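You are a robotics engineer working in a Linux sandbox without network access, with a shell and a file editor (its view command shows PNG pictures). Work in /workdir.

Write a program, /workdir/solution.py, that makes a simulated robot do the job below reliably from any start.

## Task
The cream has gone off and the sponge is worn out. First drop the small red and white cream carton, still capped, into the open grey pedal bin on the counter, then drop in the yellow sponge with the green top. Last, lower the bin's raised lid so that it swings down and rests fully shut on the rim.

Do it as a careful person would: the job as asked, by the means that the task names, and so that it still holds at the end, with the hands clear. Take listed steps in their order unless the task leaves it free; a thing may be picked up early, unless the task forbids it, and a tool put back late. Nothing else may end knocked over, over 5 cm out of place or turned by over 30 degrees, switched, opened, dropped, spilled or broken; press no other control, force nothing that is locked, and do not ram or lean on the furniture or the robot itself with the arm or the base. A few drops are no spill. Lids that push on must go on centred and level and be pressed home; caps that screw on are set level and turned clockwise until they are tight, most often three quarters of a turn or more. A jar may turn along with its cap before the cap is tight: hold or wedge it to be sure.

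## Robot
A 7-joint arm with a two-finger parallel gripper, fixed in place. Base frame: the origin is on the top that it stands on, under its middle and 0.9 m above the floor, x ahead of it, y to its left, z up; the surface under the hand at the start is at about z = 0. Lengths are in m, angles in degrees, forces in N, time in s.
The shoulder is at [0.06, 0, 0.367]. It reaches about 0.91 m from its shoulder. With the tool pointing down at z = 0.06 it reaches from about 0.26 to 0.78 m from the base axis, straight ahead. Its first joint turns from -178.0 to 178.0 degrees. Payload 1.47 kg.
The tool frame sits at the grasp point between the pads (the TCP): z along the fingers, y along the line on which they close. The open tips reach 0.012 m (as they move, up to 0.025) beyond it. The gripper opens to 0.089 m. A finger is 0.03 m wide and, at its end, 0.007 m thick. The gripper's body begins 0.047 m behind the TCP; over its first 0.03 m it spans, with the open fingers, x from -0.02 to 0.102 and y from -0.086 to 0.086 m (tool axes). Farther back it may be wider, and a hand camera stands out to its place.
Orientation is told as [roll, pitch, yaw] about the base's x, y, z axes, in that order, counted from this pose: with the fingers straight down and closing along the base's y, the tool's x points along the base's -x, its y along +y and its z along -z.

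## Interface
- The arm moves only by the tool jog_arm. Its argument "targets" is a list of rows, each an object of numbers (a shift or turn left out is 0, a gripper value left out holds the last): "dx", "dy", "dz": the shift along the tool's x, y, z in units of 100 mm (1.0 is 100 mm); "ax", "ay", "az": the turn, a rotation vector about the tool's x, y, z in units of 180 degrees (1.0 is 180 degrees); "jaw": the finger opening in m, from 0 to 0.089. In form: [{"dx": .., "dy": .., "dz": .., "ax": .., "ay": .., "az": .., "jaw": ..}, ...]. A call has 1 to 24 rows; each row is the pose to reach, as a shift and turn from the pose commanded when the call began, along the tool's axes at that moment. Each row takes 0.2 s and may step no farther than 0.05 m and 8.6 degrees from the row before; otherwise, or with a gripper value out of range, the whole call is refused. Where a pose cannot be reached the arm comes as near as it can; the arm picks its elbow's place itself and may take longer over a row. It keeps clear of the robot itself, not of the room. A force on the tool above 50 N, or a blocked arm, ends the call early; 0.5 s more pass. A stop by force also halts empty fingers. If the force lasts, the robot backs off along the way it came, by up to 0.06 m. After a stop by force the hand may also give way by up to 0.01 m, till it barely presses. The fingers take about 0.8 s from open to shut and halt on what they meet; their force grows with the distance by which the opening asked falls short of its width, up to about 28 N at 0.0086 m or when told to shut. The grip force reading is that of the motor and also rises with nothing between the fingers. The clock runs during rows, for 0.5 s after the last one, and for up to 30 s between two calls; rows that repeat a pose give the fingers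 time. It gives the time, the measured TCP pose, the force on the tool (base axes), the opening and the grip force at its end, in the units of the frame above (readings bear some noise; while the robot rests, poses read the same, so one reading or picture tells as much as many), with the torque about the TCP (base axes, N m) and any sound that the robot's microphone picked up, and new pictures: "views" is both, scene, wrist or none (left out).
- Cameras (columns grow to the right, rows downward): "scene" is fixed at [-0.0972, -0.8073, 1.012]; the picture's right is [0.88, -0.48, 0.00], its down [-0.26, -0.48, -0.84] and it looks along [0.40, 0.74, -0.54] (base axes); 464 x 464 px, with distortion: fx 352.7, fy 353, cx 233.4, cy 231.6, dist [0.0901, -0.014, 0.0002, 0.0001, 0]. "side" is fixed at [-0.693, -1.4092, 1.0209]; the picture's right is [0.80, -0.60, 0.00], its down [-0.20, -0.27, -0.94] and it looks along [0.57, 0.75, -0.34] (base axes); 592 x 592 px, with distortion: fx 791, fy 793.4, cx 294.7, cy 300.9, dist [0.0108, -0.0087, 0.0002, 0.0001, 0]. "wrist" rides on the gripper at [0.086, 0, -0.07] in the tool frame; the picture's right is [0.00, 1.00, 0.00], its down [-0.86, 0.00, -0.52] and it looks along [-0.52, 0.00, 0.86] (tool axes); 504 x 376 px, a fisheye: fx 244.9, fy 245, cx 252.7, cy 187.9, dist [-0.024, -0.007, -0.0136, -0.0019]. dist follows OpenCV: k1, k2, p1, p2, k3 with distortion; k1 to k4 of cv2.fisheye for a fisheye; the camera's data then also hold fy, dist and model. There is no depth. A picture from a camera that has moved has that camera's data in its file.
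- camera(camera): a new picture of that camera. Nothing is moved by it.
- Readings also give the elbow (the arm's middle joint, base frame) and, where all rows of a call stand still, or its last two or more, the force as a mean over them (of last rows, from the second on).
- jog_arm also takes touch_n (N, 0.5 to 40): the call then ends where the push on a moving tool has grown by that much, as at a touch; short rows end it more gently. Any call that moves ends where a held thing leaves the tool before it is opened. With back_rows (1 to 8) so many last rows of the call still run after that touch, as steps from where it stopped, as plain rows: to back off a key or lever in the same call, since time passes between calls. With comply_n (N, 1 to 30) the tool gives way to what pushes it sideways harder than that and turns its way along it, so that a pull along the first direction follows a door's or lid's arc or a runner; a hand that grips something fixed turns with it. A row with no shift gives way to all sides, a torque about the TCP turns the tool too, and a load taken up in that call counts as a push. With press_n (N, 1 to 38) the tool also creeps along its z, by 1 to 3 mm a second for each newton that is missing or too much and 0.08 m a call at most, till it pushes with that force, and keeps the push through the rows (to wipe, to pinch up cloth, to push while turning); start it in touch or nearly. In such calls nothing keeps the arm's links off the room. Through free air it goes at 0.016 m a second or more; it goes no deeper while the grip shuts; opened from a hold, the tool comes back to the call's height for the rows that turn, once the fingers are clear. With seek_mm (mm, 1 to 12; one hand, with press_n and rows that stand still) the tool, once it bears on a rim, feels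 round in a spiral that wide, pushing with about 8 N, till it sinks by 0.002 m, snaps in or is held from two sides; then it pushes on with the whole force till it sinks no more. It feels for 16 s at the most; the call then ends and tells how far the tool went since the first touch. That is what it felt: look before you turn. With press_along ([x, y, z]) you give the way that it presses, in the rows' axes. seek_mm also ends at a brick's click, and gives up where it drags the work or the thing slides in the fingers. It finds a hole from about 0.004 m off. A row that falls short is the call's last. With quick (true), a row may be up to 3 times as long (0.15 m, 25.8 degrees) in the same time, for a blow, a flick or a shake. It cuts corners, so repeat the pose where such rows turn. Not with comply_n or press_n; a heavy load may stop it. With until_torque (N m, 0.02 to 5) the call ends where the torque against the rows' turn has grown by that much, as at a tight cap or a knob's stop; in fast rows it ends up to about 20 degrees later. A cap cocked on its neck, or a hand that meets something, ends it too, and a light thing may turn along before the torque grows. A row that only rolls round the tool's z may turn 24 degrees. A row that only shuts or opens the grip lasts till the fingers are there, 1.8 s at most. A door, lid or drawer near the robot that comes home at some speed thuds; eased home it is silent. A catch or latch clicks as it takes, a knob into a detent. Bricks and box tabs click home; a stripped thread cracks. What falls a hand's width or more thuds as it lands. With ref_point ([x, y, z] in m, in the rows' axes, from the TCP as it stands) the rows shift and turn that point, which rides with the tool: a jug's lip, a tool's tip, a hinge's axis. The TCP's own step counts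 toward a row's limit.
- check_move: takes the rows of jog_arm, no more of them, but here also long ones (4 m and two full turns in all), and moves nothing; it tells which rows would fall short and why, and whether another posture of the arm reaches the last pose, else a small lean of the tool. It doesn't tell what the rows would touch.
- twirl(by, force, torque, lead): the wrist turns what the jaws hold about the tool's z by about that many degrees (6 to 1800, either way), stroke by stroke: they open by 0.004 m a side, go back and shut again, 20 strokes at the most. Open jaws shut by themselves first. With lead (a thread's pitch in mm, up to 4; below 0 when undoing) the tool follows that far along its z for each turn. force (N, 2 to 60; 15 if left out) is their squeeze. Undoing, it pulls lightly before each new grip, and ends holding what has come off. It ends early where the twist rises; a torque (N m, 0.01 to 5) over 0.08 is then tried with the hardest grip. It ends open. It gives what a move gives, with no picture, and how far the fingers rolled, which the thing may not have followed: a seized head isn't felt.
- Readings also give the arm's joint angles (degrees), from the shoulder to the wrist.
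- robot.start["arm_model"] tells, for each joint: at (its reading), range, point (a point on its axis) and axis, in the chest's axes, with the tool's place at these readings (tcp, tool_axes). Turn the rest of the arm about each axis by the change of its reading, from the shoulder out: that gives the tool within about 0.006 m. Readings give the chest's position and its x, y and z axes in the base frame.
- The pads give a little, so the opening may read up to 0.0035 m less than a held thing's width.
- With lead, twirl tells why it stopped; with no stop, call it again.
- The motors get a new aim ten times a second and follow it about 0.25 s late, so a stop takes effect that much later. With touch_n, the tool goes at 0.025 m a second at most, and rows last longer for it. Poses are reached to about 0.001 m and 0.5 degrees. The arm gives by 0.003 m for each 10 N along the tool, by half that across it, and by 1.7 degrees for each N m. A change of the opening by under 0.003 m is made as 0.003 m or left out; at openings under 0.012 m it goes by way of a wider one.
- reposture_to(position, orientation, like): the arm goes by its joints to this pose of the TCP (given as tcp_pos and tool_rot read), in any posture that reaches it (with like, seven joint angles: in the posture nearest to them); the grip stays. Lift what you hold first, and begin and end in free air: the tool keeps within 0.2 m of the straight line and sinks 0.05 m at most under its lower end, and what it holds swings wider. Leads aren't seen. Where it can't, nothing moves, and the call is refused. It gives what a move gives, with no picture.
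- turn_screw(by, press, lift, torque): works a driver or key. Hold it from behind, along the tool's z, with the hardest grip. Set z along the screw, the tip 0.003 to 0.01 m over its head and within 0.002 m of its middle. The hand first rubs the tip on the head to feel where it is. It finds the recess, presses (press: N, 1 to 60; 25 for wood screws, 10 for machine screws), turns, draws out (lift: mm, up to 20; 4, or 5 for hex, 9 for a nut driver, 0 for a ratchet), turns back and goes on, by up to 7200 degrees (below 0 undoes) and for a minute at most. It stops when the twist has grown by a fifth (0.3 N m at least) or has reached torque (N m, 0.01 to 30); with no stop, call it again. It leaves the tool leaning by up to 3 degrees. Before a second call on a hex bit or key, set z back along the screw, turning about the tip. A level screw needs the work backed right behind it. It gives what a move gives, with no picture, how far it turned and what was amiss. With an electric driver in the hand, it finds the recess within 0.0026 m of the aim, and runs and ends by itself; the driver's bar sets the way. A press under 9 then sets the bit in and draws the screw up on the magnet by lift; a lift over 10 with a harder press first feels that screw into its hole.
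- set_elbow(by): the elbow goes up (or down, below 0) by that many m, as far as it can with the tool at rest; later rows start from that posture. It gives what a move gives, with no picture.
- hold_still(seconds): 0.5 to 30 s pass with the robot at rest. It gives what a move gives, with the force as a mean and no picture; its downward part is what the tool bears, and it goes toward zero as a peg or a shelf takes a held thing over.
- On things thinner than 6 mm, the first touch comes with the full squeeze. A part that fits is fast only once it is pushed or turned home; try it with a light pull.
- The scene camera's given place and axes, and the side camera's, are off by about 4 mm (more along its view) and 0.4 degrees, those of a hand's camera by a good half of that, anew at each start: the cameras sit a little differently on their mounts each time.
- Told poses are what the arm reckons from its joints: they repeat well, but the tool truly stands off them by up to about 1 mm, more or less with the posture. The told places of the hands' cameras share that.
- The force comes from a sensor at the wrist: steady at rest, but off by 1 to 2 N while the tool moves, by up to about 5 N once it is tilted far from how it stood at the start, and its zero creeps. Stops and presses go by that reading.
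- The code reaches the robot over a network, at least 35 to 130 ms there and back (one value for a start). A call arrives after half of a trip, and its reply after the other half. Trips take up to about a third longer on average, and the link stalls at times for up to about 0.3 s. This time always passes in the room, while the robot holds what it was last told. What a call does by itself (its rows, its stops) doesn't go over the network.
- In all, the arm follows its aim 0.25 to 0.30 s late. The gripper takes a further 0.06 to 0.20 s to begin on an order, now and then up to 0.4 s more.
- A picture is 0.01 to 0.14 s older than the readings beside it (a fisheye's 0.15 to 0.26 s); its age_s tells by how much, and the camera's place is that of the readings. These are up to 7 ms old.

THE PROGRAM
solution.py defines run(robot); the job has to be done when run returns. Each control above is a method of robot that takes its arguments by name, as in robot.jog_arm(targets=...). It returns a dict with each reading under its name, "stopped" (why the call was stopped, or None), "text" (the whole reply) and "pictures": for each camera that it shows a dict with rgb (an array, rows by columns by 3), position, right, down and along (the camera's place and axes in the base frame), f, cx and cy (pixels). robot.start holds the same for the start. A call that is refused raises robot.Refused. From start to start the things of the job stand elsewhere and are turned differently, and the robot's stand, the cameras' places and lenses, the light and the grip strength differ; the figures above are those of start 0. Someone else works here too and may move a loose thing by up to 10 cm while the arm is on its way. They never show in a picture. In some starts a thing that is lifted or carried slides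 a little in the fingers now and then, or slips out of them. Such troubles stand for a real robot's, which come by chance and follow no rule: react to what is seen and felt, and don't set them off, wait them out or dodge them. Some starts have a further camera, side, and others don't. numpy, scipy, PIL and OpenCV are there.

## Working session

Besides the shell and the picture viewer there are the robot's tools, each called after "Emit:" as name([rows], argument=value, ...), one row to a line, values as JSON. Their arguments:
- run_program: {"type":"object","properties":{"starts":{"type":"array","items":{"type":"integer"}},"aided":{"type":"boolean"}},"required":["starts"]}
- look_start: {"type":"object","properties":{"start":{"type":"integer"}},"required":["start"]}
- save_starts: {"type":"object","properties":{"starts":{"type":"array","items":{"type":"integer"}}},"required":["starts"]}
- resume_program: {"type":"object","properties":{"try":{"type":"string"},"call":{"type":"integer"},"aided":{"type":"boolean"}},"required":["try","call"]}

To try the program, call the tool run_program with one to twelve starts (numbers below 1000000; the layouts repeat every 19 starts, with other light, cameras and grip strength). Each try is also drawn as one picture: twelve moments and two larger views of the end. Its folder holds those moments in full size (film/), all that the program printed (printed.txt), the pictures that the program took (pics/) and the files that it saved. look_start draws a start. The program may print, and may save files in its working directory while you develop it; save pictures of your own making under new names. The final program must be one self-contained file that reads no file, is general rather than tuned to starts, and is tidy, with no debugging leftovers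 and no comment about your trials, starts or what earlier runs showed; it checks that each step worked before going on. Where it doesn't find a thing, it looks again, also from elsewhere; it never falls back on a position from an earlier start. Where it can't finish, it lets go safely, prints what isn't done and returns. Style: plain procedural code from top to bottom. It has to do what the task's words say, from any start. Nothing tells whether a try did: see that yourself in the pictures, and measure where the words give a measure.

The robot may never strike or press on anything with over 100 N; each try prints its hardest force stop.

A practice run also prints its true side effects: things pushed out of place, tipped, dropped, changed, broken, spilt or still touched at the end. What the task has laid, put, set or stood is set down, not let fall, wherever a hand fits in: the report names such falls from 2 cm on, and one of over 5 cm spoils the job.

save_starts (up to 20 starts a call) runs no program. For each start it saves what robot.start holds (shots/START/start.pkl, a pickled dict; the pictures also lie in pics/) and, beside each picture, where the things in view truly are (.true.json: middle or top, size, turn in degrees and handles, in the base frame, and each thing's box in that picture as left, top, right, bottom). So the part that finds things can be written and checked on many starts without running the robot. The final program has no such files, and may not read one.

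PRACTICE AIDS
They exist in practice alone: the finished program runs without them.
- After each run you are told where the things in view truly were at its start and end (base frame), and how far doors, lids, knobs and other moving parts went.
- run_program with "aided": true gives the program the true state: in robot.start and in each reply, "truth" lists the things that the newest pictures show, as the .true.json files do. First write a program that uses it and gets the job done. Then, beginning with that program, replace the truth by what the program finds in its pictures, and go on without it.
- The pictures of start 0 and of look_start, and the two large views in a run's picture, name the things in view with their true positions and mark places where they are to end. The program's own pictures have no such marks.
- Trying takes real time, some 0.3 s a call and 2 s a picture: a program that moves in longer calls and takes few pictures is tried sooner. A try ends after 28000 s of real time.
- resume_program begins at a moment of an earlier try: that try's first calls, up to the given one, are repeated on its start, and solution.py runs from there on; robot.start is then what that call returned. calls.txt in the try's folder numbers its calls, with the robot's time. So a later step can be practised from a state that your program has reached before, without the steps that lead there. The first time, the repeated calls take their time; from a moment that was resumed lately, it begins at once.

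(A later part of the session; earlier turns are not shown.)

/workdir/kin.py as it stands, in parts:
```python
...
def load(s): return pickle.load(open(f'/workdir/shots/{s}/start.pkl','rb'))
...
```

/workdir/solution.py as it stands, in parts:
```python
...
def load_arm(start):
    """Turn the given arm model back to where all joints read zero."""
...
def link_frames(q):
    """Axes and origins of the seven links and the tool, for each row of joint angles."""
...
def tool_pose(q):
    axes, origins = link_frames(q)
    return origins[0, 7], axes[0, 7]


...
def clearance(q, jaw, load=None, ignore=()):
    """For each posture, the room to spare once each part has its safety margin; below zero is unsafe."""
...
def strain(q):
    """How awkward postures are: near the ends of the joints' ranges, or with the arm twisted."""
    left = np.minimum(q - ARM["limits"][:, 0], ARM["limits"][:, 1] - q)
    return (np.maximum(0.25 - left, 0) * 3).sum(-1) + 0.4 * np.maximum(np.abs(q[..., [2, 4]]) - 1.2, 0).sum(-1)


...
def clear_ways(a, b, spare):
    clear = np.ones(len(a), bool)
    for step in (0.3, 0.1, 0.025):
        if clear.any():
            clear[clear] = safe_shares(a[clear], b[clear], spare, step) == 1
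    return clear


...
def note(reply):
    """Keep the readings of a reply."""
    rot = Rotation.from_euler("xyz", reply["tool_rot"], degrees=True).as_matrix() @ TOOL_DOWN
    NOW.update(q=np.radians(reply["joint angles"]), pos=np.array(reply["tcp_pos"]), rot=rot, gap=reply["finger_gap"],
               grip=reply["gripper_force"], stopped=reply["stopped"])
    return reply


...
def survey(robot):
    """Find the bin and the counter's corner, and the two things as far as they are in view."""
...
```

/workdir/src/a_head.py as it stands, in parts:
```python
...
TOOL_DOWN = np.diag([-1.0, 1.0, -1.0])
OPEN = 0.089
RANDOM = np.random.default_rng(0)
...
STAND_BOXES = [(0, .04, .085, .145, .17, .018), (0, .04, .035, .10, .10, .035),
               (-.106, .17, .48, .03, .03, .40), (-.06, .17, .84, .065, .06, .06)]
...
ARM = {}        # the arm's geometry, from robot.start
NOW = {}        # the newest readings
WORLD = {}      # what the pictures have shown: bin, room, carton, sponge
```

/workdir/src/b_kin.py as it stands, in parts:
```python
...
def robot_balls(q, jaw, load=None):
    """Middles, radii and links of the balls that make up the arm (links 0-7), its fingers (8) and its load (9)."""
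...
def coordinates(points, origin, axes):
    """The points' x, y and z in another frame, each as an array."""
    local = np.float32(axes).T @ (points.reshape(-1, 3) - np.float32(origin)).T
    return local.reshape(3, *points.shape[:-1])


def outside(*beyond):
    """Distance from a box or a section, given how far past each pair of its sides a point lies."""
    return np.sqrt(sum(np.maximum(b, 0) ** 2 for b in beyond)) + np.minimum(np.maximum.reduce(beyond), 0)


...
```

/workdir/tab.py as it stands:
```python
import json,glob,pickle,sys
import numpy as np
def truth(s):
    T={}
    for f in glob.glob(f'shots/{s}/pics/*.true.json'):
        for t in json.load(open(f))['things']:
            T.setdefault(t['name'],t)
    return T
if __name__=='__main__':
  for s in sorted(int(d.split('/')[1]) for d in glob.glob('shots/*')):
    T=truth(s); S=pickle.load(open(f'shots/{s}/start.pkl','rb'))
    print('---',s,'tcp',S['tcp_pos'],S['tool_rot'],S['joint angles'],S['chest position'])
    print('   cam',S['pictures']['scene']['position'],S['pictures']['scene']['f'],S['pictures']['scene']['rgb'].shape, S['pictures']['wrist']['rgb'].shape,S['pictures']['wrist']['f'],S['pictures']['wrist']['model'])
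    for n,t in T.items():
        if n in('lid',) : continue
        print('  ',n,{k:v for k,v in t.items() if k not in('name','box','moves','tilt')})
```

```bash
cd /workdir; cut -c1-170 runs/007_start9/printed.txt | head -130
```

```text
   # bin [ 0.378 -0.018  2.319  0.   ] 0.8 err [-4. -5.] -0.1
   # room [ 0.253 -0.459  0.785]  
   # carton ['2.62 0.90 [0.222 0.248 0.059] yaw 21 up [0. 0. 1.]', '2.32 0.79 [0.222 0.247 0.059] yaw 85 up [0. 0. 1.]'] 0.2 err [-1. -4. -8.] yaw -158.0
   # sponge ['2.50 0.97 [ 0.212 -0.134  0.016] yaw 139 up [0. 0. 1.]', '2.50 0.97 [ 0.212 -0.134  0.016] yaw 139 up [0. 0. 1.]'] 0.2 err [-4. -6.  0.] yaw 
1 rep t10/21 [0.389 0.015 0.651] F [0 0 0] gap 0.0888/0 dev 3 cl -0.007 
2 rep t11/23 [0.371 0.053 0.673] F [0 0 0] gap 0.0888/0 dev 2 cl 0.003 
3 rep t13/25 [ 0.261 -0.205  0.676] F [0 0 0] gap 0.0888/0 dev 1 cl 0.044 
4 cam wrist pic 2 -0.0
   # bin [ 0.381 -0.019  2.317  0.   ] [0.64 0.59] err [-1. -6.] -0.3
   # room [ 0.253 -0.455  0.779]  
   # carton ['3.05 0.73 [0.223 0.248 0.059] yaw 21 up [0. 0. 1.]', '2.90 0.69 [0.223 0.248 0.059] yaw 33 up [0. 0. 1.]'] 0.2 err [ 0. -4. -8.] yaw -158.0
   # sponge ['3.70 0.92 [ 0.215 -0.131  0.016] yaw 139 up [0. 0. 1.]', '3.70 0.92 [ 0.216 -0.132  0.016] yaw 140 up [0. 0. 1.]'] 0.2 err [-1. -3.  0.] yaw 
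5 jog t21/41 [ 0.26  -0.204  0.675] F [0 0 1] gap 0.0888/0 rows 3 drift 0 cl 0.046 
6 rep t25/44 [ 0.367 -0.127  0.567] F [0 0 0] gap 0.0888/0 dev 1 cl 0.049 
7 rep t27/46 [ 0.471 -0.117  0.413] F [0 0 0] gap 0.0888/0 dev 1 cl 0.015 
8 cam wrist pic 3 -0.0
   # bin [ 0.379 -0.015  2.307  0.   ] 0.99 err [-3. -2.] -0.8
9 jog t29/50 [ 0.47  -0.116  0.394] F [0 0 0] gap 0.0888/0 rows 1 drift 0 cl 0.016 
10 jog t31/52 [ 0.474 -0.12   0.354] F [0 0 0] gap 0.0888/0 rows 2 drift 0 cl -0.002 
11 cam wrist pic 4 -0.0
12 jog t33/55 [ 0.476 -0.118  0.357] F [4 2 3] gap 0.0744/21 rows 3 drift 0 cl -0.011 
13 jog t38/63 [ 0.404 -0.044  0.558] F [ 4  4 -2] gap 0.0741/20 rows 24 drift 1 cl 0.058 
14 jog t40/66 [0.36  0.003 0.601] F [0 0 0] gap 0.0600/0 rows 16 drift 0 cl 0.038 stopped in row 7: the held thing left the tool; the commanded pose is 
15 jog t42/68 [0.36  0.003 0.602] F [0 0 0] gap 0.0888/0 rows 3 drift 0 cl 0.038 
16 jog t43/69 [0.361 0.002 0.66 ] F [0 0 0] gap 0.0888/0 rows 3 drift 0 cl 0.045  heard: thud
17 rep t47/73 [0.451 0.059 0.595] F [0 0 0] gap 0.0888/0 dev 6 cl 0.088 
18 cam wrist pic 5 -0.0
   # bin [ 0.374 -0.011  2.308  0.   ] [0.79 0.79] err [-4.  4.] 0.3
19 jog t53/83 [0.451 0.059 0.595] F [0 0 0] gap 0.0888/0 rows 3 drift 0 cl 0.088 
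20 rep t56/87 [ 0.465 -0.11   0.413] F [0 0 0] gap 0.0888/0 dev 2 cl 0.021 
21 cam wrist pic 6 -0.0
   # bin [ 0.376 -0.017  2.277  0.   ] 0.99 err [-2. -2.] -1.6
22 jog t58/90 [ 0.465 -0.121  0.394] F [0 0 0] gap 0.0888/0 rows 2 drift 0 cl 0.013 
23 jog t60/92 [ 0.468 -0.125  0.354] F [0 0 0] gap 0.0888/0 rows 2 drift 0 cl -0.002 
24 cam wrist pic 7 -0.0
25 jog t62/96 [ 0.47  -0.124  0.357] F [4 2 3] gap 0.0744/21 rows 3 drift 0 cl -0.011 
26 jog t67/103 [ 0.408 -0.056  0.55 ] F [-2 -3  0] gap 0.0741/21 rows 24 drift 1 cl 0.091 
27 jog t71/109 [0.33  0.038 0.613] F [ 0  0 -1] gap 0.0600/0 rows 23 drift 0 cl 0.056 stopped in row 16: the held thing left the tool; the commanded pose is
28 jog t72/111 [0.33  0.038 0.613] F [0 0 0] gap 0.0888/0 rows 3 drift 0 cl 0.056 
29 jog t74/113 [0.323 0.046 0.672] F [0 0 0] gap 0.0888/0 rows 4 drift 0 cl 0.048 
30 rep t76/115 [0.302 0.07  0.661] F [0 0 0] gap 0.0888/0 dev 0 cl 0.055 
31 cam wrist pic 8 81.5
   # bin [0.416 0.028 3.459 0.   ] [0.2 0.2] err [39. 44.] 68.2
32 rep t79/121 [0.447 0.053 0.583] F [0 0 0] gap 0.0888/0 dev 4 cl 0.086 
33 cam wrist pic 9 26.7
34 cam scene pic 10 12.9
   # bin [ 0.36  -0.003  0.617  0.   ] [0.32 0.36] err [-3.  6.] -87.6
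35 rep t85/132 [ 0.386 -0.086  0.685] F [0 0 0] gap 0.0888/0 dev 1 cl 0.056  heard: thud
36 cam wrist pic 11 -0.0
37 cam scene pic 12 -0.0
   # bin [ 0.368 -0.005  2.137  0.   ] [0.61 0.75] err [5. 4.] -0.5
38 jog t91/144 [ 0.387 -0.086  0.685] F [0 0 0] gap 0.0888/0 rows 3 drift 0 cl 0.055 
39 rep t95/148 [ 0.442 -0.12   0.413] F [0 0 0] gap 0.0888/0 dev 0 cl 0.026 
40 cam wrist pic 13 -0.0
   # bin [ 0.36  -0.01   2.135  0.   ] 1.01 err [-3. -1.] -0.7
41 jog t97/152 [ 0.434 -0.128  0.394] F [0 0 0] gap 0.0888/0 rows 2 drift 0 cl 0.019 
42 jog t99/154 [ 0.435 -0.13   0.354] F [0 0 0] gap 0.0888/0 rows 3 drift 0 cl -0.002 
43 cam wrist pic 14 -0.0
44 jog t101/158 [ 0.437 -0.128  0.357] F [3 2 2] gap 0.0747/21 rows 3 drift 0 cl -0.011 
45 jog t107/166 [ 0.387 -0.052  0.55 ] F [-2  2 -5] gap 0.0744/21 rows 24 drift 1 cl 0.085 
46 jog t110/170 [0.334 0.029 0.607] F [0 0 0] gap 0.0600/0 rows 23 drift 0 cl 0.057 stopped in row 13: the held thing left the tool; the commanded pose is
47 jog t112/172 [0.334 0.029 0.607] F [0 0 0] gap 0.0888/0 rows 3 drift 0 cl 0.057 
48 jog t113/173 [0.33  0.037 0.666] F [0 0 0] gap 0.0888/0 rows 4 drift 0 cl 0.047 
49 rep t116/176 [ 0.226 -0.142  0.644] F [0 0 0] gap 0.0888/0 dev 5 cl 0.086 
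50 cam wrist pic 15 76.6
   # bin [ 0.35  -0.016  2.26   1.326] [0.64 0.64] err [-10.  -4.] 6.5
51 rep t120/184 [0.248 0.157 0.687] F [0 0 0] gap 0.0888/0 dev 1 cl 0.061 
52 rep t122/186 [0.31  0.269 0.443] F [0 0 0] gap 0.0888/0 dev 0 cl 0.044 
53 rep t124/189 [0.222 0.254 0.194] F [0 0 0] gap 0.0888/0 dev 1 cl 0.029 
54 cam wrist pic 16 76.6
   # carton ['4.60 0.88 [0.219 0.246 0.059] yaw 16 up [0. 0. 1.]', '4.57 0.87 [0.218 0.248 0.059] yaw 24 up [0. 0. 1.]'] 0.5 err [-4. -6. -8.] yaw -158.0
55 jog t126/193 [0.217 0.249 0.164] F [ 0 -1  0] gap 0.0888/0 rows 2 drift 0 cl 0.024 
56 jog t130/196 [0.218 0.246 0.094] F [0 0 0] gap 0.0888/0 rows 4 drift 0 cl 0.013 
57 jog t132/200 [0.219 0.246 0.095] F [ 0 -1  4] gap 0.0549/21 rows 3 drift 0 cl 0.014 
58 jog t134/203 [0.219 0.246 0.163] F [ 0  0 -2] gap 0.0549/21 rows 5 drift 6 cl 0.022 
59 rep t138/214 [0.239 0.263 0.392] F [ 0  0 -2] gap 0.0543/20 dev 0 cl 0.061 
60 rep t140/219 [ 0.38  -0.02   0.714] F [ 0  0 -2] gap 0.0543/20 dev 32 cl 0.061 
61 rep t142/224 [ 0.357 -0.04   0.483] F [ 0  0 -2] gap 0.0543/20 dev 1 cl 0.028 
62 cam wrist pic 17 76.6
63 cam scene pic 18 76.6
   # bin [ 0.357 -0.012  2.172  1.641] [0.54 0.29] err [-3.  0.] 1.4
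64 rep t146/234 [ 0.356 -0.016  0.488] F [ 0  0 -2] gap 0.0543/20 dev 1 cl 0.058 
65 cam wrist pic 19 76.6
66 cam scene pic 20 76.6
   # bin [ 0.357 -0.011  2.123  1.641] [0.52 0.48] err [-3.  1.] -1.4
67 jog t154/254 [ 0.356 -0.016  0.318] F [ 0  0 -2] gap 0.0543/19 rows 9 drift 1 cl 0.033 
68 jog t156/256 [ 0.356 -0.016  0.318] F [0 0 0] gap 0.0888/0 rows 3 drift 0 cl 0.029  heard: thud
69 jog t158/258 [ 0.356 -0.016  0.488] F [0 0 0] gap 0.0888/0 rows 6 drift 1 cl 0.058 
70 cam wrist pic 21 76.9
71 jog t160/261 [ 0.356 -0.016  0.488] F [0 0 0] gap 0.0000/17 rows 3 drift 0 cl 0.059 
72 jog t162/263 [ 0.356 -0.016  0.488] F [0 0 0] gap 0.0888/0 rows 3 drift 0 cl 0.059 
73 rep t166/267 [ 0.263 -0.225  0.397] F [0 0 0] gap 0.0888/0 dev 1 cl 0.053 
74 rep t167/269 [ 0.174 -0.244  0.207] F [0 0 1] gap 0.0888/0 dev 1 cl 0.050 
75 rep t169/270 [ 0.228 -0.195  0.114] F [0 0 0] gap 0.0888/0 dev 0 cl 0.003 
76 cam wrist pic 22 76.9
   # sponge ['5.02 1.00 [ 0.213 -0.13   0.016] yaw 142 up [0. 0. 1.]', '5.02 1.00 [ 0.213 -0.13   0.016] yaw 140 up [0. 0. 1.]'] 0.5 err [-3. -2.  0.] yaw 
77 jog t170/274 [ 0.223 -0.175  0.09 ] F [0 0 0] gap 0.0888/0 rows 2 drift 0 cl 0.019 
78 jog t174/278 [ 0.213 -0.13   0.039] F [0 0 0] gap 0.0888/0 rows 4 drift 0 cl -0.003 
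79 jog t178/290 [ 0.213 -0.131  0.041] F [-2 -2  8] gap 0.0279/11 rows 3 drift 0 cl 0.020 
80 jog t179/299 [ 0.213 -0.129  0.106] F [ 0 -1  0] gap 0.0267/5 rows 5 drift 1 cl 0.019 
81 rep t183/316 [ 0.316 -0.234  0.436] F [0 0 0] gap 0.0261/3 dev 1 cl 0.053 
82 jog t185/321 [ 0.316 -0.234  0.435] F [0 0 0] gap 0.0885/0 rows 3 drift 0 cl 0.031  heard: thud, thud
83 cam wrist pic 23 76.9
84 cam scene pic 24 76.9
   # sponge ['0.23 0.20 [ 0.358 -0.406  0.016] yaw 144 up [ 0.  0. -1.]', '0.23 0.20 [ 0.385 -0.362  0.016] yaw 45 up [ 0.  0. -1.]'] 0.55 err [ 312. -142.  864.] yaw 
85 rep t190/334 [ 0.284 -0.241  0.421] F [0 0 0] gap 0.0885/0 dev 2 cl 0.051 
86 cam wrist pic 25 76.9
   # sponge ['0.26 0.23 [ 0.329 -0.436  0.016] yaw 171 up [ 0.  0. -1.]', '0.23 0.20 [ 0.382 -0.367  0.016] yaw 52 up [ 0.  0. -1.]'] 0.55 err [ 283. -172.  864.] yaw 
87 rep t194/342 [ 0.261 -0.262  0.41 ] F [0 0 0] gap 0.0885/0 dev 0 cl 0.051 
88 cam wrist pic 26 76.9
   # sponge ['0.32 0.27 [ 0.323 -0.423  0.016] yaw 44 up [ 0.  0. -1.]', '0.24 0.22 [ 0.19  -0.455  0.016] yaw 43 up [ 0.  0. -1.]'] 0.55 err [ 277. -159.  864.] yaw 
89 rep t198/349 [ 0.436 -0.057  0.44 ] F [0 0 0] gap 0.0885/0 dev 0 cl 0.064 
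90 cam wrist pic 27 76.9
   # sponge ['0.14 0.16 [ 0.319 -0.418  0.016] yaw 54 up [ 0.  0. -1.]', '0.12 0.14 [ 0.339 -0.402  0.016] yaw 34 up [ 0.  0. -1.]'] 0.55 err [ 273. -154.  864.] yaw 
91 rep t201/355 [ 0.279 -0.049  0.509] F [0 0 0] gap 0.0885/0 dev 1 cl 0.060 
92 rep t203/357 [ 0.066 -0.075  0.532] F [0 0 0] gap 0.0885/0 dev 32 cl 0.037 
93 rep t204/358 [ 0.088 -0.086  0.509] F [0 0 0] gap 0.0885/0 dev 2 cl 0.064 
94 cam wrist pic 28 76.9
   # sponge ['0.39 0.42 [ 0.088 -0.356  0.016] yaw 137 up [ 0.  0. -1.]', '0.38 0.43 [ 0.117 -0.399  0.016] yaw 151 up [ 0.  0. -1.]'] 0.55 err [ 42. -92. 864.] yaw 
95 rep t210/368 [0.073 0.066 0.522] F [ 0 -1  0] gap 0.0885/0 dev 184 cl -0.055  heard: thud
96 cam wrist pic 29 -0.0
   # sponge ['0.42 0.47 [ 0.043 -0.325  0.016] yaw 45 up [ 0.  0. -1.]', '0.41 0.47 [ 0.072 -0.343  0.016] yaw 144 up [ 0.  0. -1.]'] 0.55 err [ -3. -61. 864.] yaw 
97 cam wrist pic 30 -0.0
   # sponge ['0.43 0.51 [ 0.081 -0.385  0.016] yaw 150 up [ 0.  0. -1.]', '0.42 0.50 [ 0.103 -0.387  0.016] yaw 163 up [ 0.  0. -1.]'] 0.55 err [  35. -121.  864.] yaw 
98 cam wrist pic 31 -0.0
   # sponge ['0.42 0.49 [ 0.079 -0.383  0.016] yaw 150 up [ 0.  0. -1.]', '0.41 0.48 [ 0.098 -0.389  0.016] yaw 166 up [ 0.  0. -1.]'] 0.55 err [  33. -119.  864.] yaw 
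Not done: drop the sponge into the bin, shut the lid
```

View /workdir/runs/007_start9/film.png

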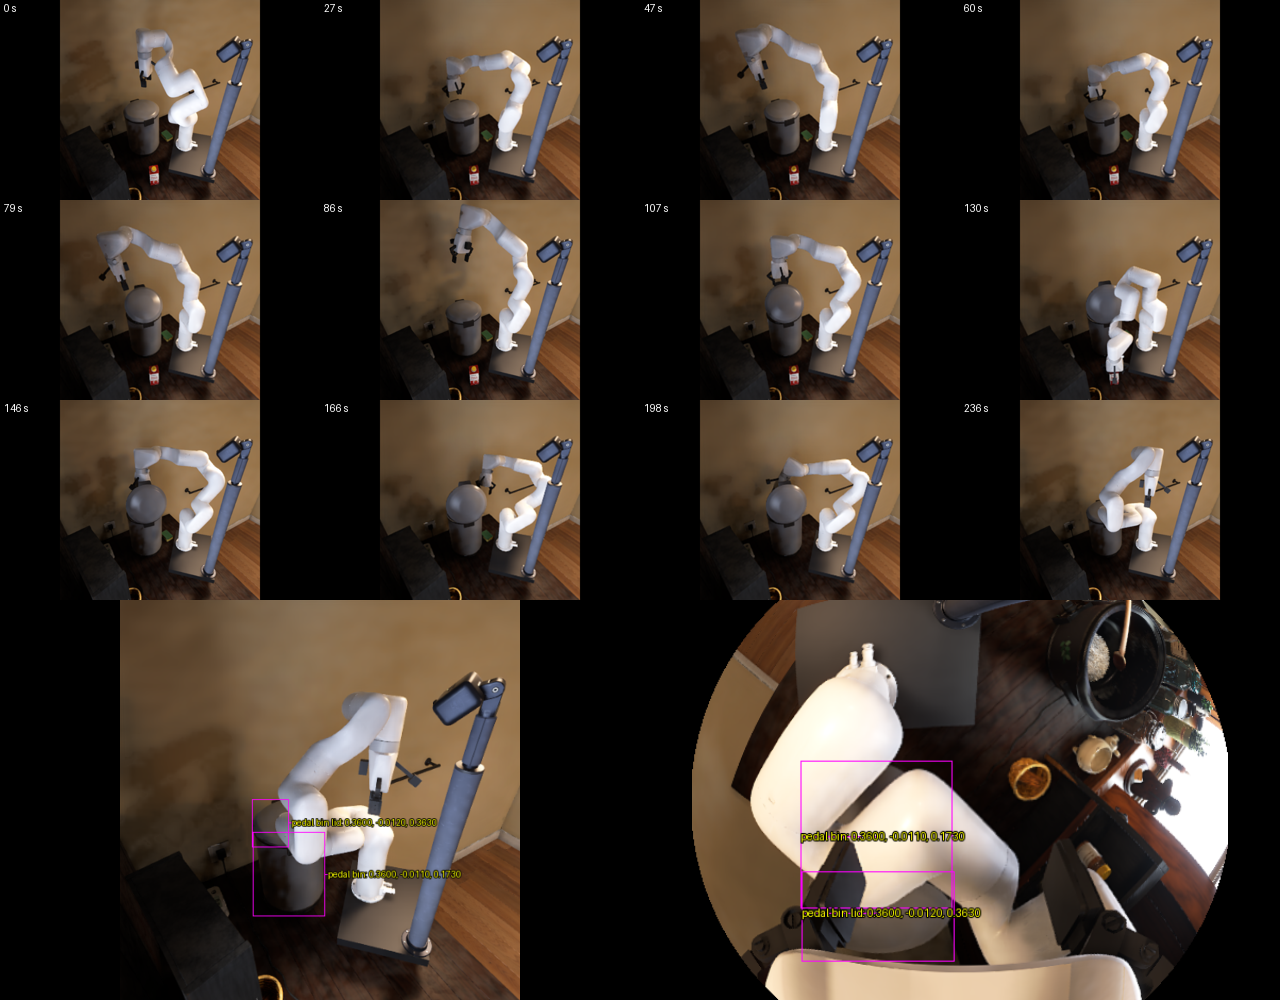

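```bash
cd /workdir; ls runs/007_start9; sed -n '60p;92p;95p' runs/007_start9/calls.txt | cut -c1-400; grep -h " dev " runs/00[5-7]*/printed.txt | sed 's/.*dev \([0-9]*\).*/\1/' | sort -n | uniq -c | tr '\n' ';'; echo; grep -h " drift " runs/00[5-7]*/printed.txt | sed 's/.*drift \([0-9]*\).*/\1/' | sort -n | uniq -c | tr '\n' ';'; grep -h REFUSED runs/*/printed.txt
```

```text
calls.txt
film
film.png
pics
printed.txt
solution.py
views.pkl
60 140.0 s reposture_to
92 202.9 s reposture_to
95 210.1 s reposture_to
     43 0;     66 1;     49 2;     27 3;     18 4;      8 5;      5 6;      2 7;      2 8;      1 9;      2 10;      1 13;      1 14;      1 15;      1 18;      1 22;      1 24;      1 30;      1 31;      3 32;      2 39;      1 40;      1 51;      1 184;
    191 0;     47 1;      6 2;     10 3;      5 4;      5 5;      2 6;      1 7;      1 8;      1 9;      1 14;      1 27;      1 112;69 reposture_to REFUSED it found no way there; nothing moved [-88.  22. -12.  59.  55.  68. -39.]
40 reposture_to REFUSED it found no way there; nothing moved [-73.  24.  -9.  59.  -1.  41.   5.]
```

```bash
cd /workdir; cat > exp_post.py <<'EOF'

def _run(robot):
    load_arm(robot.start); note(robot.start); WORLD.clear()
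    NOW.update({"load": None, "fixed cameras": [c for c in robot.start["pictures"] if c != "wrist"]})
    ARM["eye"] = (np.array(robot.start["pictures"]["wrist"]["position"]) - NOW["pos"]) @ NOW["rot"]
    survey(robot)
    log = []
    for i in range(170):
        if time.time() - _t0 > 420: break
        q = np.clip(NOW["q"] + RANDOM.normal(0, 0.5, (300, 7)), *ARM["limits"].T)
        axes, origins = link_frames(q)
        cl = clearance(q, OPEN)
        ok = (cl > 0.004) & (axes[:, 7, 2, 2] < -0.3) & (origins[:, 7, 2] > 0.1) & (np.abs(q - NOW["q"])[:, :6].max(1) < 1.2) & (origins[:, 7, 2] < 0.8)
        q = q[ok]; r = np.linalg.norm(origins[ok, 7] - [0.06, 0, 0.367], axis=1)
        if not len(q): continue
        ok = clear_ways(np.tile(NOW["q"], (len(q), 1)), q, lambda x: clearance(x, OPEN) - min(0, clearance(NOW["q"], OPEN)[0] - 0.002))
        q, r = q[ok], r[ok]
        if not len(q): continue
        k = (strain(q) + RANDOM.uniform(0, 1, len(q)) + (2 * r if i % 20 < 12 else 0)).argmin()
        before = NOW["q"]; pos, rot = tool_pose(q[k])
        try:
            rep = note(robot.reposture_to(position=pos.tolist(), like=np.degrees(q[k]).tolist(),
                       orientation=Rotation.from_matrix(rot @ TOOL_DOWN).as_euler("xyz", degrees=True).tolist()))
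            log.append((before, q[k], NOW["q"], rep["text"], rep["time_s"]))
        except robot.Refused as e:
            log.append((before, q[k], None, str(e), 0))
        pickle.dump((robot.start["arm_model"], log), open("log.pkl", "wb"))
EOF
cat src/a_head.py src/[b-y]_*.py src/z_debug.py exp_post.py > solution.py; python3 -c "import solution"
```

```text
(no output)
```

Emit:
run_program(starts=[16,7], aided=true)

```text
start 16: the program ran to its end; ended at 325 s after 172 calls; force stops 0; side effects: none; picture: runs/008_start16/film.png
truly, at the start (base frame, m): heavy cream carton middle [0.173, -0.344, 0.067], turned -176.0 degrees; pedal bin middle [0.194, -0.641, 0.173], turned -175.0 degrees; sponge middle [-0.014, -0.534, 0.016]; pedal bin lid middle [0.207, -0.788, 0.474], turned to 94.0 degrees (shut 0.0, open 94.0); lid middle [0.6, -0.296, 0.357], turned -82.0 degrees
truly, at the end (base frame, m): heavy cream carton middle [0.173, -0.344, 0.067], turned -176.0 degrees; pedal bin middle [0.194, -0.641, 0.173], turned -175.0 degrees; sponge middle [-0.014, -0.534, 0.016]; pedal bin lid middle [0.207, -0.788, 0.474], turned to 94.0 degrees (shut 0.0, open 94.0); wooden spoon middle [0.302, 0.16, 0.142], turned -5.0 degrees; lid middle [0.173, -0.344, 0.131], turned -176.0 degrees; slow cooker dial middle [0.203, 0.1, 0.043], turned to 0.0 degrees (shut 0.0, open 180.0); stoneware crock middle [0.35, 0.1, 0.109], turned -90.0 degrees; cinnamon sugar jar middle [0.194, 0.22, 0.082], turned -90.0 degrees; slow cooker middle [0.349, 0.1, 0.083], turned -90.0 degrees
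truly, parts that move: pedal bin lid turns from 0 (shut) to 94 (open) degrees: 94 at the start, 94 to 94 on the way, 94 at the end; pedal turns from 0 (shut) to 6 (open) degrees: -0 at the start, -0 to -0 on the way, -0 at the end; slow cooker dial turns from 0 (shut) to 180 (open) degrees: 0 at the start, 0 to 0 on the way, 0 at the end; dial turns from 0 (shut) to 355 (open) degrees: 0 at the start, 0 to 0 on the way, 0 at the end; dish cupboard drawer slides from 0 (shut) to 465 (open) mm: -0 at the start, -0 to -0 on the way, -0 at the end; clear jar wire bail turns from 0 (shut) to 104 (open) degrees: 104 at the start, 104 to 104 on the way, 104 at the end; gingerbread paper tag turns from 0 (shut) to 110 (open) degrees: -0 at the start, -0 to -0 on the way, -0 at the end
-1] gap 0.0888/0 dev 2 cl 0.058 
143 rep t274/334 [ 0.384 -0.12   0.407] F [ 0  1 -1] gap 0.0888/0 dev 2 cl 0.032 
144 rep t276/337 [0.268 0.092 0.35 ] F [ 0  1 -1] gap 0.0888/0 dev 5 cl 0.036 
145 reposture_to REFUSED it found no way there; nothing moved [ 59. -58. -69. 149.  -1. 108.  98.]
146 rep t279/341 [ 0.155 -0.166  0.419] F [ 0  1 -2] gap 0.0888/0 dev 5 cl 0.087 
147 rep t281/343 [0.114 0.066 0.388] F [ 0  1 -1] gap 0.0888/0 dev 4 cl 0.037 
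148 reposture_to REFUSED it found no way there; nothing moved [108. -40. -50. 143.   7. 129. 121.]
149 rep t283/346 [0.142 0.049 0.528] F [ 0  1 -1] gap 0.0888/0 dev 7 cl 0.054 
150 rep t285/348 [0.105 0.19  0.376] F [0 1 0] gap 0.0888/0 dev 3 cl 0.033 
151 rep t287/350 [ 0.156 -0.1    0.314] F [ 0  1 -1] gap 0.0888/0 dev 5 cl 0.018 
152 rep t289/353 [ 0.038 -0.192  0.352] F [ 0  1 -1] gap 0.0888/0 dev 5 cl 0.053 
153 rep t292/355 [ 0.296 -0.063  0.396] F [0 1 0] gap 0.0888/0 dev 3 cl 0.076 
154 rep t294/358 [0.232 0.09  0.351] F [0 0 0] gap 0.0888/0 dev 6 cl 0.018 
155 rep t295/360 [0.352 0.124 0.426] F [0 0 0] gap 0.0888/0 dev 8 cl 0.091 
156 rep t298/362 [ 0.362 -0.028  0.409] F [0 0 0] gap 0.0888/0 dev 19 cl 0.098 
157 rep t300/364 [ 0.447 -0.398  0.496] F [0 0 0] gap 0.0888/0 dev 36 cl 0.096 
158 rep t302/366 [ 0.513 -0.019  0.627] F [0 0 0] gap 0.0888/0 dev 6 cl 0.105 
159 rep t304/369 [0.576 0.274 0.447] F [ 0 -1  0] gap 0.0888/0 dev 1 cl 0.029 
160 rep t307/371 [0.695 0.011 0.654] F [0 0 0] gap 0.0888/0 dev 4 cl 0.022 
161 rep t308/373 [0.496 0.324 0.551] F [-1  0  0] gap 0.0888/0 dev 3 cl 0.107 
162 rep t310/375 [0.58  0.025 0.537] F [ 0 -2  0] gap 0.0888/0 dev 4 cl 0.051 
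163 rep t312/377 [0.291 0.039 0.404] F [ 0 -1  0] gap 0.0888/0 dev 3 cl 0.091 
164 rep t313/379 [0.221 0.006 0.36 ] F [0 0 0] gap 0.0888/0 dev 1 cl 0.031 
165 rep t315/381 [ 0.227 -0.099  0.337] F [ 0 -1  0] gap 0.0888/0 dev 1 cl 0.027 
166 rep t317/383 [ 0.074 -0.144  0.335] F [ 0 -1 -1] gap 0.0888/0 dev 1 cl 0.006 
167 reposture_to REFUSED it found no way there; nothing moved [ 18. -78. -67. 146.  -4. 117. -22.]
168 rep t320/386 [ 0.156 -0.118  0.336] F [ 0 -1 -1] gap 0.0888/0 dev 0 cl 0.050 
169 rep t321/388 [ 0.157 -0.096  0.375] F [ 0 -1 -1] gap 0.0888/0 dev 0 cl 0.050 
170 rep t323/391 [ 0.213 -0.102  0.33 ] F [ 0  0 -1] gap 0.0888/0 dev 2 cl 0.077 
171 rep t325/393 [ 0.111 -0.066  0.382] F [ 0 -1 -2] gap 0.0888/0 dev 0 cl 0.036 
172 reposture_to REFUSED it found no way there; nothing moved [ 66. -83. -57. 143.   3. 128. -98.]

start 7: the program ran to its end; ended at 332 s after 171 calls; force stops 0; side effects: none; picture: runs/008_start7/film.png
truly, at the start (base frame, m): heavy cream carton middle [0.067, 0.255, 0.067], turned -122.0 degrees; pedal bin middle [0.26, 0.559, 0.173], turned 44.0 degrees; sponge middle [0.308, 0.184, 0.016]; pedal bin lid middle [0.157, 0.665, 0.474], turned to 94.0 degrees (shut 0.0, open 94.0)
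truly, at the end (base frame, m): heavy cream carton middle [0.067, 0.255, 0.067], turned -122.0 degrees; pedal bin middle [0.26, 0.559, 0.173], turned 44.0 degrees; sponge middle [0.308, 0.184, 0.016]; pedal bin lid middle [0.157, 0.665, 0.474], turned to 94.0 degrees (shut 0.0, open 94.0); lid middle [0.067, 0.255, 0.131], turned -122.0 degrees
truly, parts that move: pedal bin lid turns from 0 (shut) to 94 (open) degrees: 94 at the start, 94 to 94 on the way, 94 at the end; pedal turns from 0 (shut) to 6 (open) degrees: -0 at the start, -0 to -0 on the way, -0 at the end; slow cooker dial turns from 0 (shut) to 180 (open) degrees: 0 at the start, 0 to 0 on the way, 0 at the end; dial turns from 0 (shut) to 355 (open) degrees: 0 at the start, 0 to 0 on the way, 0 at the end; dish cupboard drawer slides from 0 (shut) to 465 (open) mm: -0 at the start, -0 to -0 on the way, -0 at the end
.394  0.224] F [-1  0  0] gap 0.0888/0 dev 5 cl 0.045 
142 rep t278/356 [0.082 0.381 0.254] F [-1  0  0] gap 0.0888/0 dev 1 cl 0.053 
143 rep t279/358 [0.154 0.362 0.299] F [-1  0  0] gap 0.0888/0 dev 2 cl 0.044 
144 rep t282/360 [ 0.48  -0.068  0.234] F [-1  0  0] gap 0.0888/0 dev 2 cl 0.087 
145 rep t284/363 [0.329 0.042 0.282] F [-1  0  0] gap 0.0888/0 dev 3 cl 0.090 
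146 rep t286/365 [ 0.242 -0.019  0.339] F [-1  0  0] gap 0.0888/0 dev 2 cl 0.094 
147 rep t288/368 [0.146 0.029 0.462] F [-1  0  0] gap 0.0888/0 dev 2 cl 0.027 
148 rep t290/370 [ 0.058 -0.12   0.416] F [-1  0  0] gap 0.0888/0 dev 8 cl 0.027 
149 rep t291/372 [ 0.159 -0.101  0.416] F [-1  0  0] gap 0.0888/0 dev 0 cl 0.053 
150 rep t293/374 [0.231 0.055 0.438] F [-1  0  0] gap 0.0888/0 dev 3 cl 0.093 
151 rep t295/377 [ 0.224 -0.033  0.394] F [-1  0  0] gap 0.0888/0 dev 1 cl 0.071 
152 rep t296/378 [0.15  0.042 0.401] F [-1  0  0] gap 0.0888/0 dev 3 cl 0.042 
153 rep t298/380 [0.215 0.05  0.349] F [-1  0  0] gap 0.0888/0 dev 1 cl 0.087 
154 rep t300/383 [ 0.223 -0.006  0.346] F [-1  0  0] gap 0.0888/0 dev 1 cl 0.066 
155 rep t301/385 [ 0.267 -0.204  0.432] F [-1  0  0] gap 0.0888/0 dev 0 cl 0.014 
156 rep t303/387 [ 0.448 -0.412  0.555] F [-1  0  0] gap 0.0888/0 dev 1 cl 0.077 
157 rep t306/391 [ 0.369 -0.143  0.121] F [-1  0  0] gap 0.0888/0 dev 6 cl 0.077 
158 rep t308/393 [ 0.438 -0.321  0.651] F [-1  0  0] gap 0.0888/0 dev 1 cl 0.007 
159 rep t310/395 [ 0.118 -0.453  0.208] F [-1  0  0] gap 0.0888/0 dev 2 cl 0.099 
160 rep t312/398 [ 0.266 -0.716  0.331] F [-1  0  0] gap 0.0888/0 dev 1 cl 0.110 
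161 rep t315/400 [ 0.413 -0.535  0.382] F [-1  0  0] gap 0.0888/0 dev 1 cl 0.119 
162 rep t317/403 [ 0.175 -0.584  0.536] F [-1  0  0] gap 0.0888/0 dev 1 cl 0.092 
163 rep t319/406 [ 0.224 -0.118  0.245] F [-1  0  0] gap 0.0888/0 dev 14 cl 0.093 
164 rep t321/408 [0.208 0.031 0.38 ] F [-1  0  0] gap 0.0888/0 dev 2 cl 0.069 
165 rep t322/410 [0.225 0.114 0.387] F [-1  0  0] gap 0.0888/0 dev 0 cl 0.022 
166 rep t324/412 [0.197 0.011 0.29 ] F [-1  0  0] gap 0.0888/0 dev 3 cl 0.061 
167 rep t326/414 [0.18  0.012 0.291] F [-1  0  0] gap 0.0888/0 dev 1 cl 0.039 
168 reposture_to REFUSED it found no way there; nothing moved [ -5. -12. -11. 146.  -3. 114. -43.]
169 rep t328/417 [ 0.215 -0.128  0.5  ] F [-1  0  0] gap 0.0888/0 dev 2 cl 0.058 
170 rep t330/420 [ 0.312 -0.033  0.323] F [-1  0  0] gap 0.0888/0 dev 2 cl 0.110 
171 rep t332/422 [ 0.178 -0.117  0.246] F [-1  0  0] gap 0.0888/0 dev 4 cl 0.067
```

```bash
cd /workdir; export OMP_NUM_THREADS=1 OPENBLAS_NUM_THREADS=1; cat > an_post.py <<'EOF'
from dev import *
np.set_printoptions(precision=0)
def parts(q):
    middles,radii,link=robot_balls(q,OPEN); x,y,z=coordinates(middles,np.zeros(3),np.eye(3))
    column = outside(np.hypot(x - 0.06, y) - 0.05, z - 0.33) + (link < 3)-radii
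    st=[(outside(np.abs(x - a) - da, np.abs(y - b) - db, np.abs(z - c) - dc)-radii+(link<2)).min() for a, b, c, da, db, dc in STAND_BOXES]
    d=np.linalg.norm(middles[0][:,None]-middles[0],axis=2)-radii[:,None]-radii
    g=lambda A,B:d[np.ix_(np.isin(link,A),np.isin(link,B))].min()
    return 'col %.0f plate %.0f mast %.0f head %.0f | 01-456 %.0f 01-hand %.0f 23-hand %.0f 4-hand %.0f'%tuple(1000*np.array([column.min(),st[0],st[2],st[3],g([0,1],[4,5,6]),g([0,1],[7,8]),g([2,3],[5,6,7,8]),g([4],[7,8])]))
rows=[]
for r in ('008_start16','008_start7'):
    am,log=pickle.load(open(f'runs/{r}/log.pkl','rb')); load_arm({'arm_model':am,'chest position':[0,0,0.367]})
    for b,l,q,t,_ in log:
        if q is None: rows.append((999,l,b,q,0,parts(l),t)); continue
        m=robot_balls(np.array([l,q]),OPEN)[0]; sh=np.linalg.norm(m[0]-m[1],axis=1).max()
        rows.append((np.degrees(np.abs(l-q).max()),l,b,q,sh,parts(l),t))
print(len(rows), np.percentile([r[4]*1000 for r in rows],[50,75,90,95,98]))
for r in sorted(rows,key=lambda r:-(r[4] if r[0]<999 else 9))[:48]:
    print(np.degrees(r[1]).round(), '' if r[3] is None else np.degrees(r[3]-r[1]).round(), '%.0f'%(r[4]*1000), r[5])
print(rows[3][6])
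print(np.array(am['range']))
EOF
timeout 200 python3 an_post.py
```

```text
339 [  4.  10.  18.  31. 120.]
[-108.  -63.  -14.  149.  -10.  128.   73.]  0 col 30 plate 252 mast 46 head 108 | 01-456 104 01-hand 2 23-hand 115 4-hand 59
[-103.  -83.   25.  139.  -28.  127.   79.]  0 col 178 plate 244 mast 117 head 148 | 01-456 130 01-hand 100 23-hand 118 4-hand 59
[ 14. -30.   5. 145.  18. 130.  77.]  0 col 64 plate 252 mast 89 head 98 | 01-456 120 01-hand 1 23-hand 108 4-hand 59
[ 88. -80. -14. 158.  21. 115. -29.]  0 col 47 plate 255 mast 29 head 163 | 01-456 87 01-hand 13 23-hand 143 4-hand 61
[ -4. -82.   6. 142.   8. 135. -10.]  0 col 90 plate 249 mast 60 head 64 | 01-456 128 01-hand 2 23-hand 97 4-hand 63
[  9. -30.  -6. 145.  -2. 131.  68.]  0 col 21 plate 245 mast 91 head 119 | 01-456 121 01-hand 4 23-hand 110 4-hand 59
[ 44. -96. -23. 146.   4. 117.  87.]  0 col 88 plate 194 mast 183 head 225 | 01-456 123 01-hand 2 23-hand 143 4-hand 58
[ 94. -58.  -3. 156.  12. 111.  -7.]  0 col 16 plate 219 mast 31 head 141 | 01-456 99 01-hand 10 23-hand 144 4-hand 64
[ 74. -62.  -9. 155.   6. 112.   3.]  0 col 19 plate 232 mast 76 head 157 | 01-456 101 01-hand 12 23-hand 144 4-hand 65
[101. -34. -29. 150.  -7. 115. -12.]  0 col 19 plate 189 mast 108 head 167 | 01-456 115 01-hand 6 23-hand 143 4-hand 63
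[ 67. -89.  -7. 122. -47.  82. -58.]  0 col 215 plate 235 mast 261 head 183 | 01-456 165 01-hand 284 23-hand 146 4-hand 59
[ 41. -58.  -7. 147.  -8. 126. -99.]  0 col 43 plate 261 mast 147 head 162 | 01-456 117 01-hand 11 23-hand 118 4-hand 58
[  46.  -43.  -31.  147.    7.  117. -136.]  0 col 39 plate 253 mast 197 head 210 | 01-456 120 01-hand -1 23-hand 143 4-hand 62
[108. -91.  -3. 149. -13. 119. -89.]  0 col 75 plate 229 mast 110 head 100 | 01-456 117 01-hand 5 23-hand 137 4-hand 58
[  99.  -93.   -2.  147.   21.  104. -101.]  0 col 127 plate 222 mast 25 head 98 | 01-456 122 01-hand 43 23-hand 145 4-hand 59
[ 34. -43.  -7. 155. -44. 120. -18.]  0 col 78 plate 265 mast 161 head 150 | 01-456 106 01-hand 49 23-hand 135 4-hand 62
[ 59. -58. -69. 149.  -1. 108.  98.]  0 col 28 plate 199 mast 230 head 342 | 01-456 117 01-hand 12 23-hand 145 4-hand 58
[108. -40. -50. 143.   7. 129. 121.]  0 col 37 plate 246 mast 153 head 237 | 01-456 130 01-hand 18 23-hand 121 4-hand 58
[ 18. -78. -67. 146.  -4. 117. -22.]  0 col 49 plate 213 mast 163 head 343 | 01-456 122 01-hand 13 23-hand 143 4-hand 62
[ 66. -83. -57. 143.   3. 128. -98.]  0 col 72 plate 256 mast 216 head 284 | 01-456 129 01-hand 21 23-hand 113 4-hand 58
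[  81.  -85.    9.  153.   -7.  118. -145.]  0 col 51 plate 252 mast 76 head 95 | 01-456 102 01-hand 15 23-hand 130 4-hand 63
[  50.  -72.  -32.  153.  -15.  123. -120.]  0 col 17 plate 224 mast 193 head 259 | 01-456 96 01-hand 17 23-hand 137 4-hand 60
[  15.  -29.  -22.  141.    9.  126. -120.]  0 col 70 plate 258 mast 117 head 133 | 01-456 132 01-hand 20 23-hand 129 4-hand 60
[ 37. -77. -51. 146. -20. 135. -48.]  0 col 57 plate 207 mast 228 head 358 | 01-456 121 01-hand 26 23-hand 112 4-hand 59
[ -0. -44. -28. 146. -11. 139. -33.]  0 col 59 plate 267 mast 91 head 146 | 01-456 107 01-hand 3 23-hand 94 4-hand 59
[-10. -25.  -7. 151.  20. 115.   4.]  0 col 16 plate 207 mast 77 head 98 | 01-456 112 01-hand 12 23-hand 143 4-hand 65
[ 20. -74. -48. 145.   2. 126. -16.]  0 col 41 plate 261 mast 168 head 310 | 01-456 126 01-hand 17 23-hand 120 4-hand 63
[ 40. -60.  -5. 147.  -5. 126. 103.]  0 col 49 plate 266 mast 171 head 155 | 01-456 118 01-hand 1 23-hand 119 4-hand 58
[ 99. -50. -33. 147.   4. 113.  16.]  0 col 46 plate 247 mast 98 head 213 | 01-456 122 01-hand 29 23-hand 144 4-hand 66
[120. -72. -39. 145. -14. 128. -68.]  0 col 56 plate 239 mast 121 head 213 | 01-456 125 01-hand 15 23-hand 119 4-hand 58
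[ 87. -43. -29. 146. -10. 132. -40.]  0 col 47 plate 250 mast 161 head 193 | 01-456 118 01-hand 3 23-hand 115 4-hand 60
[ 99. -69.   5. 143. -13. 129.  28.]  0 col 77 plate 304 mast 52 head 64 | 01-456 128 01-hand 4 23-hand 116 4-hand 64
[ 53. -25. -53. 152.  13. 107.  -2.]  0 col 21 plate 175 mast 183 head 178 | 01-456 112 01-hand 45 23-hand 145 4-hand 64
[ -5. -12. -11. 146.  -3. 114. -43.]  0 col 26 plate 171 mast 113 head 107 | 01-456 123 01-hand 15 23-hand 144 4-hand 60
[ 79. -73.  -3. 127. -30. 100. -88.] [ -87.   28.    8.  -20. -129. -186.  115.] 341 col 230 plate 295 mast 153 head 71 | 01-456 158 01-hand 197 23-hand 146 4-hand 58
[  47.  -94.  -37.  127.   20.  107. -102.] [-49.  42.  -5.  -6.  17.  29. -48.] 291 col 205 plate 204 mast 238 head 204 | 01-456 158 01-hand 146 23-hand 145 4-hand 59
[-113.  -70.   35.   85.   32.  108.   33.] [ 50.  40.  16.   1. -50.  -6.  42.] 245 col 240 plate 295 mast 171 head 207 | 01-456 211 01-hand 274 23-hand 145 4-hand 63
[  61.  -68.  -51.   72.    8.  125. -113.] [-16.  40. -43.  -5.  33.  17. -39.] 200 col 223 plate 307 mast 283 head 368 | 01-456 220 01-hand 258 23-hand 129 4-hand 59
[ 56. -95. -58. 112. -65.  64. 142.] [-14.  29. -14.   4.  36. -22. -20.] 151 col 199 plate 202 mast 284 head 482 | 01-456 181 01-hand 409 23-hand 143 4-hand 60
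[ 11. -82. -51. 139.  22. 111. -64.] [-18.  21.   3.  -2.   6.  11. -21.] 135 col 187 plate 248 mast 139 head 268 | 01-456 137 01-hand 110 23-hand 144 4-hand 58
[ 42. -80. -16. 144.  32. 105.  13.] [-26.   7.   4.  -3.   8.  15. -18.] 135 col 166 plate 257 mast 115 head 153 | 01-456 127 01-hand 94 23-hand 145 4-hand 66
[ 88. -95. -32. 147. -65. 113. 127.] [-19.  12.  -2.   2.   8. -18.  -9.] 115 col 183 plate 215 mast 310 head 269 | 01-456 121 01-hand 162 23-hand 144 4-hand 59
[  69.  -60.  -23.  126.   24.   72. -135.] [-26.   8.   8.  -2.  18.  12. -15.] 111 col 239 plate 338 mast 202 head 140 | 01-456 159 01-hand 270 23-hand 145 4-hand 62
[ 22. -93. -45. 143.   3. 115. 110.] [-14.  14.   1.  -1.   4.   2. -17.] 100 col 102 plate 203 mast 182 head 301 | 01-456 129 01-hand 26 23-hand 143 4-hand 58
[ -11.  -51.  -54.  102.   22.  125. -128.] [-14.  14.  -0.  -2.   6.   7. -15.] 81 col 239 plate 363 mast 58 head 164 | 01-456 194 01-hand 198 23-hand 134 4-hand 61
[135. -81. -35. 144. -76. 136. 136.] [-7.  5. -0.  0.  3. -8. -2.] 44 col 201 plate 266 mast 220 head 194 | 01-456 127 01-hand 160 23-hand 94 4-hand 60
[ 21. -87. -26. 140. -21. 138.  84.] [-7.  3.  0.  1. -1. -3. -8.] 39 col 85 plate 228 mast 177 head 236 | 01-456 135 01-hand 54 23-hand 82 4-hand 58
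[126. -96. -31. 153. -46. 128. 144.] [-6.  3.  0.  1.  1. -5. -5.] 37 col 86 plate 204 mast 212 head 208 | 01-456 109 01-hand 59 23-hand 103 4-hand 60
it found no way there; nothing moved
[[-175.  175.]
 [-116.  118.]
 [-175.  175.]
 [  -3.  181.]
 [-175.  175.]
 [ -95.  178.]
 [-175.  175.]]
```

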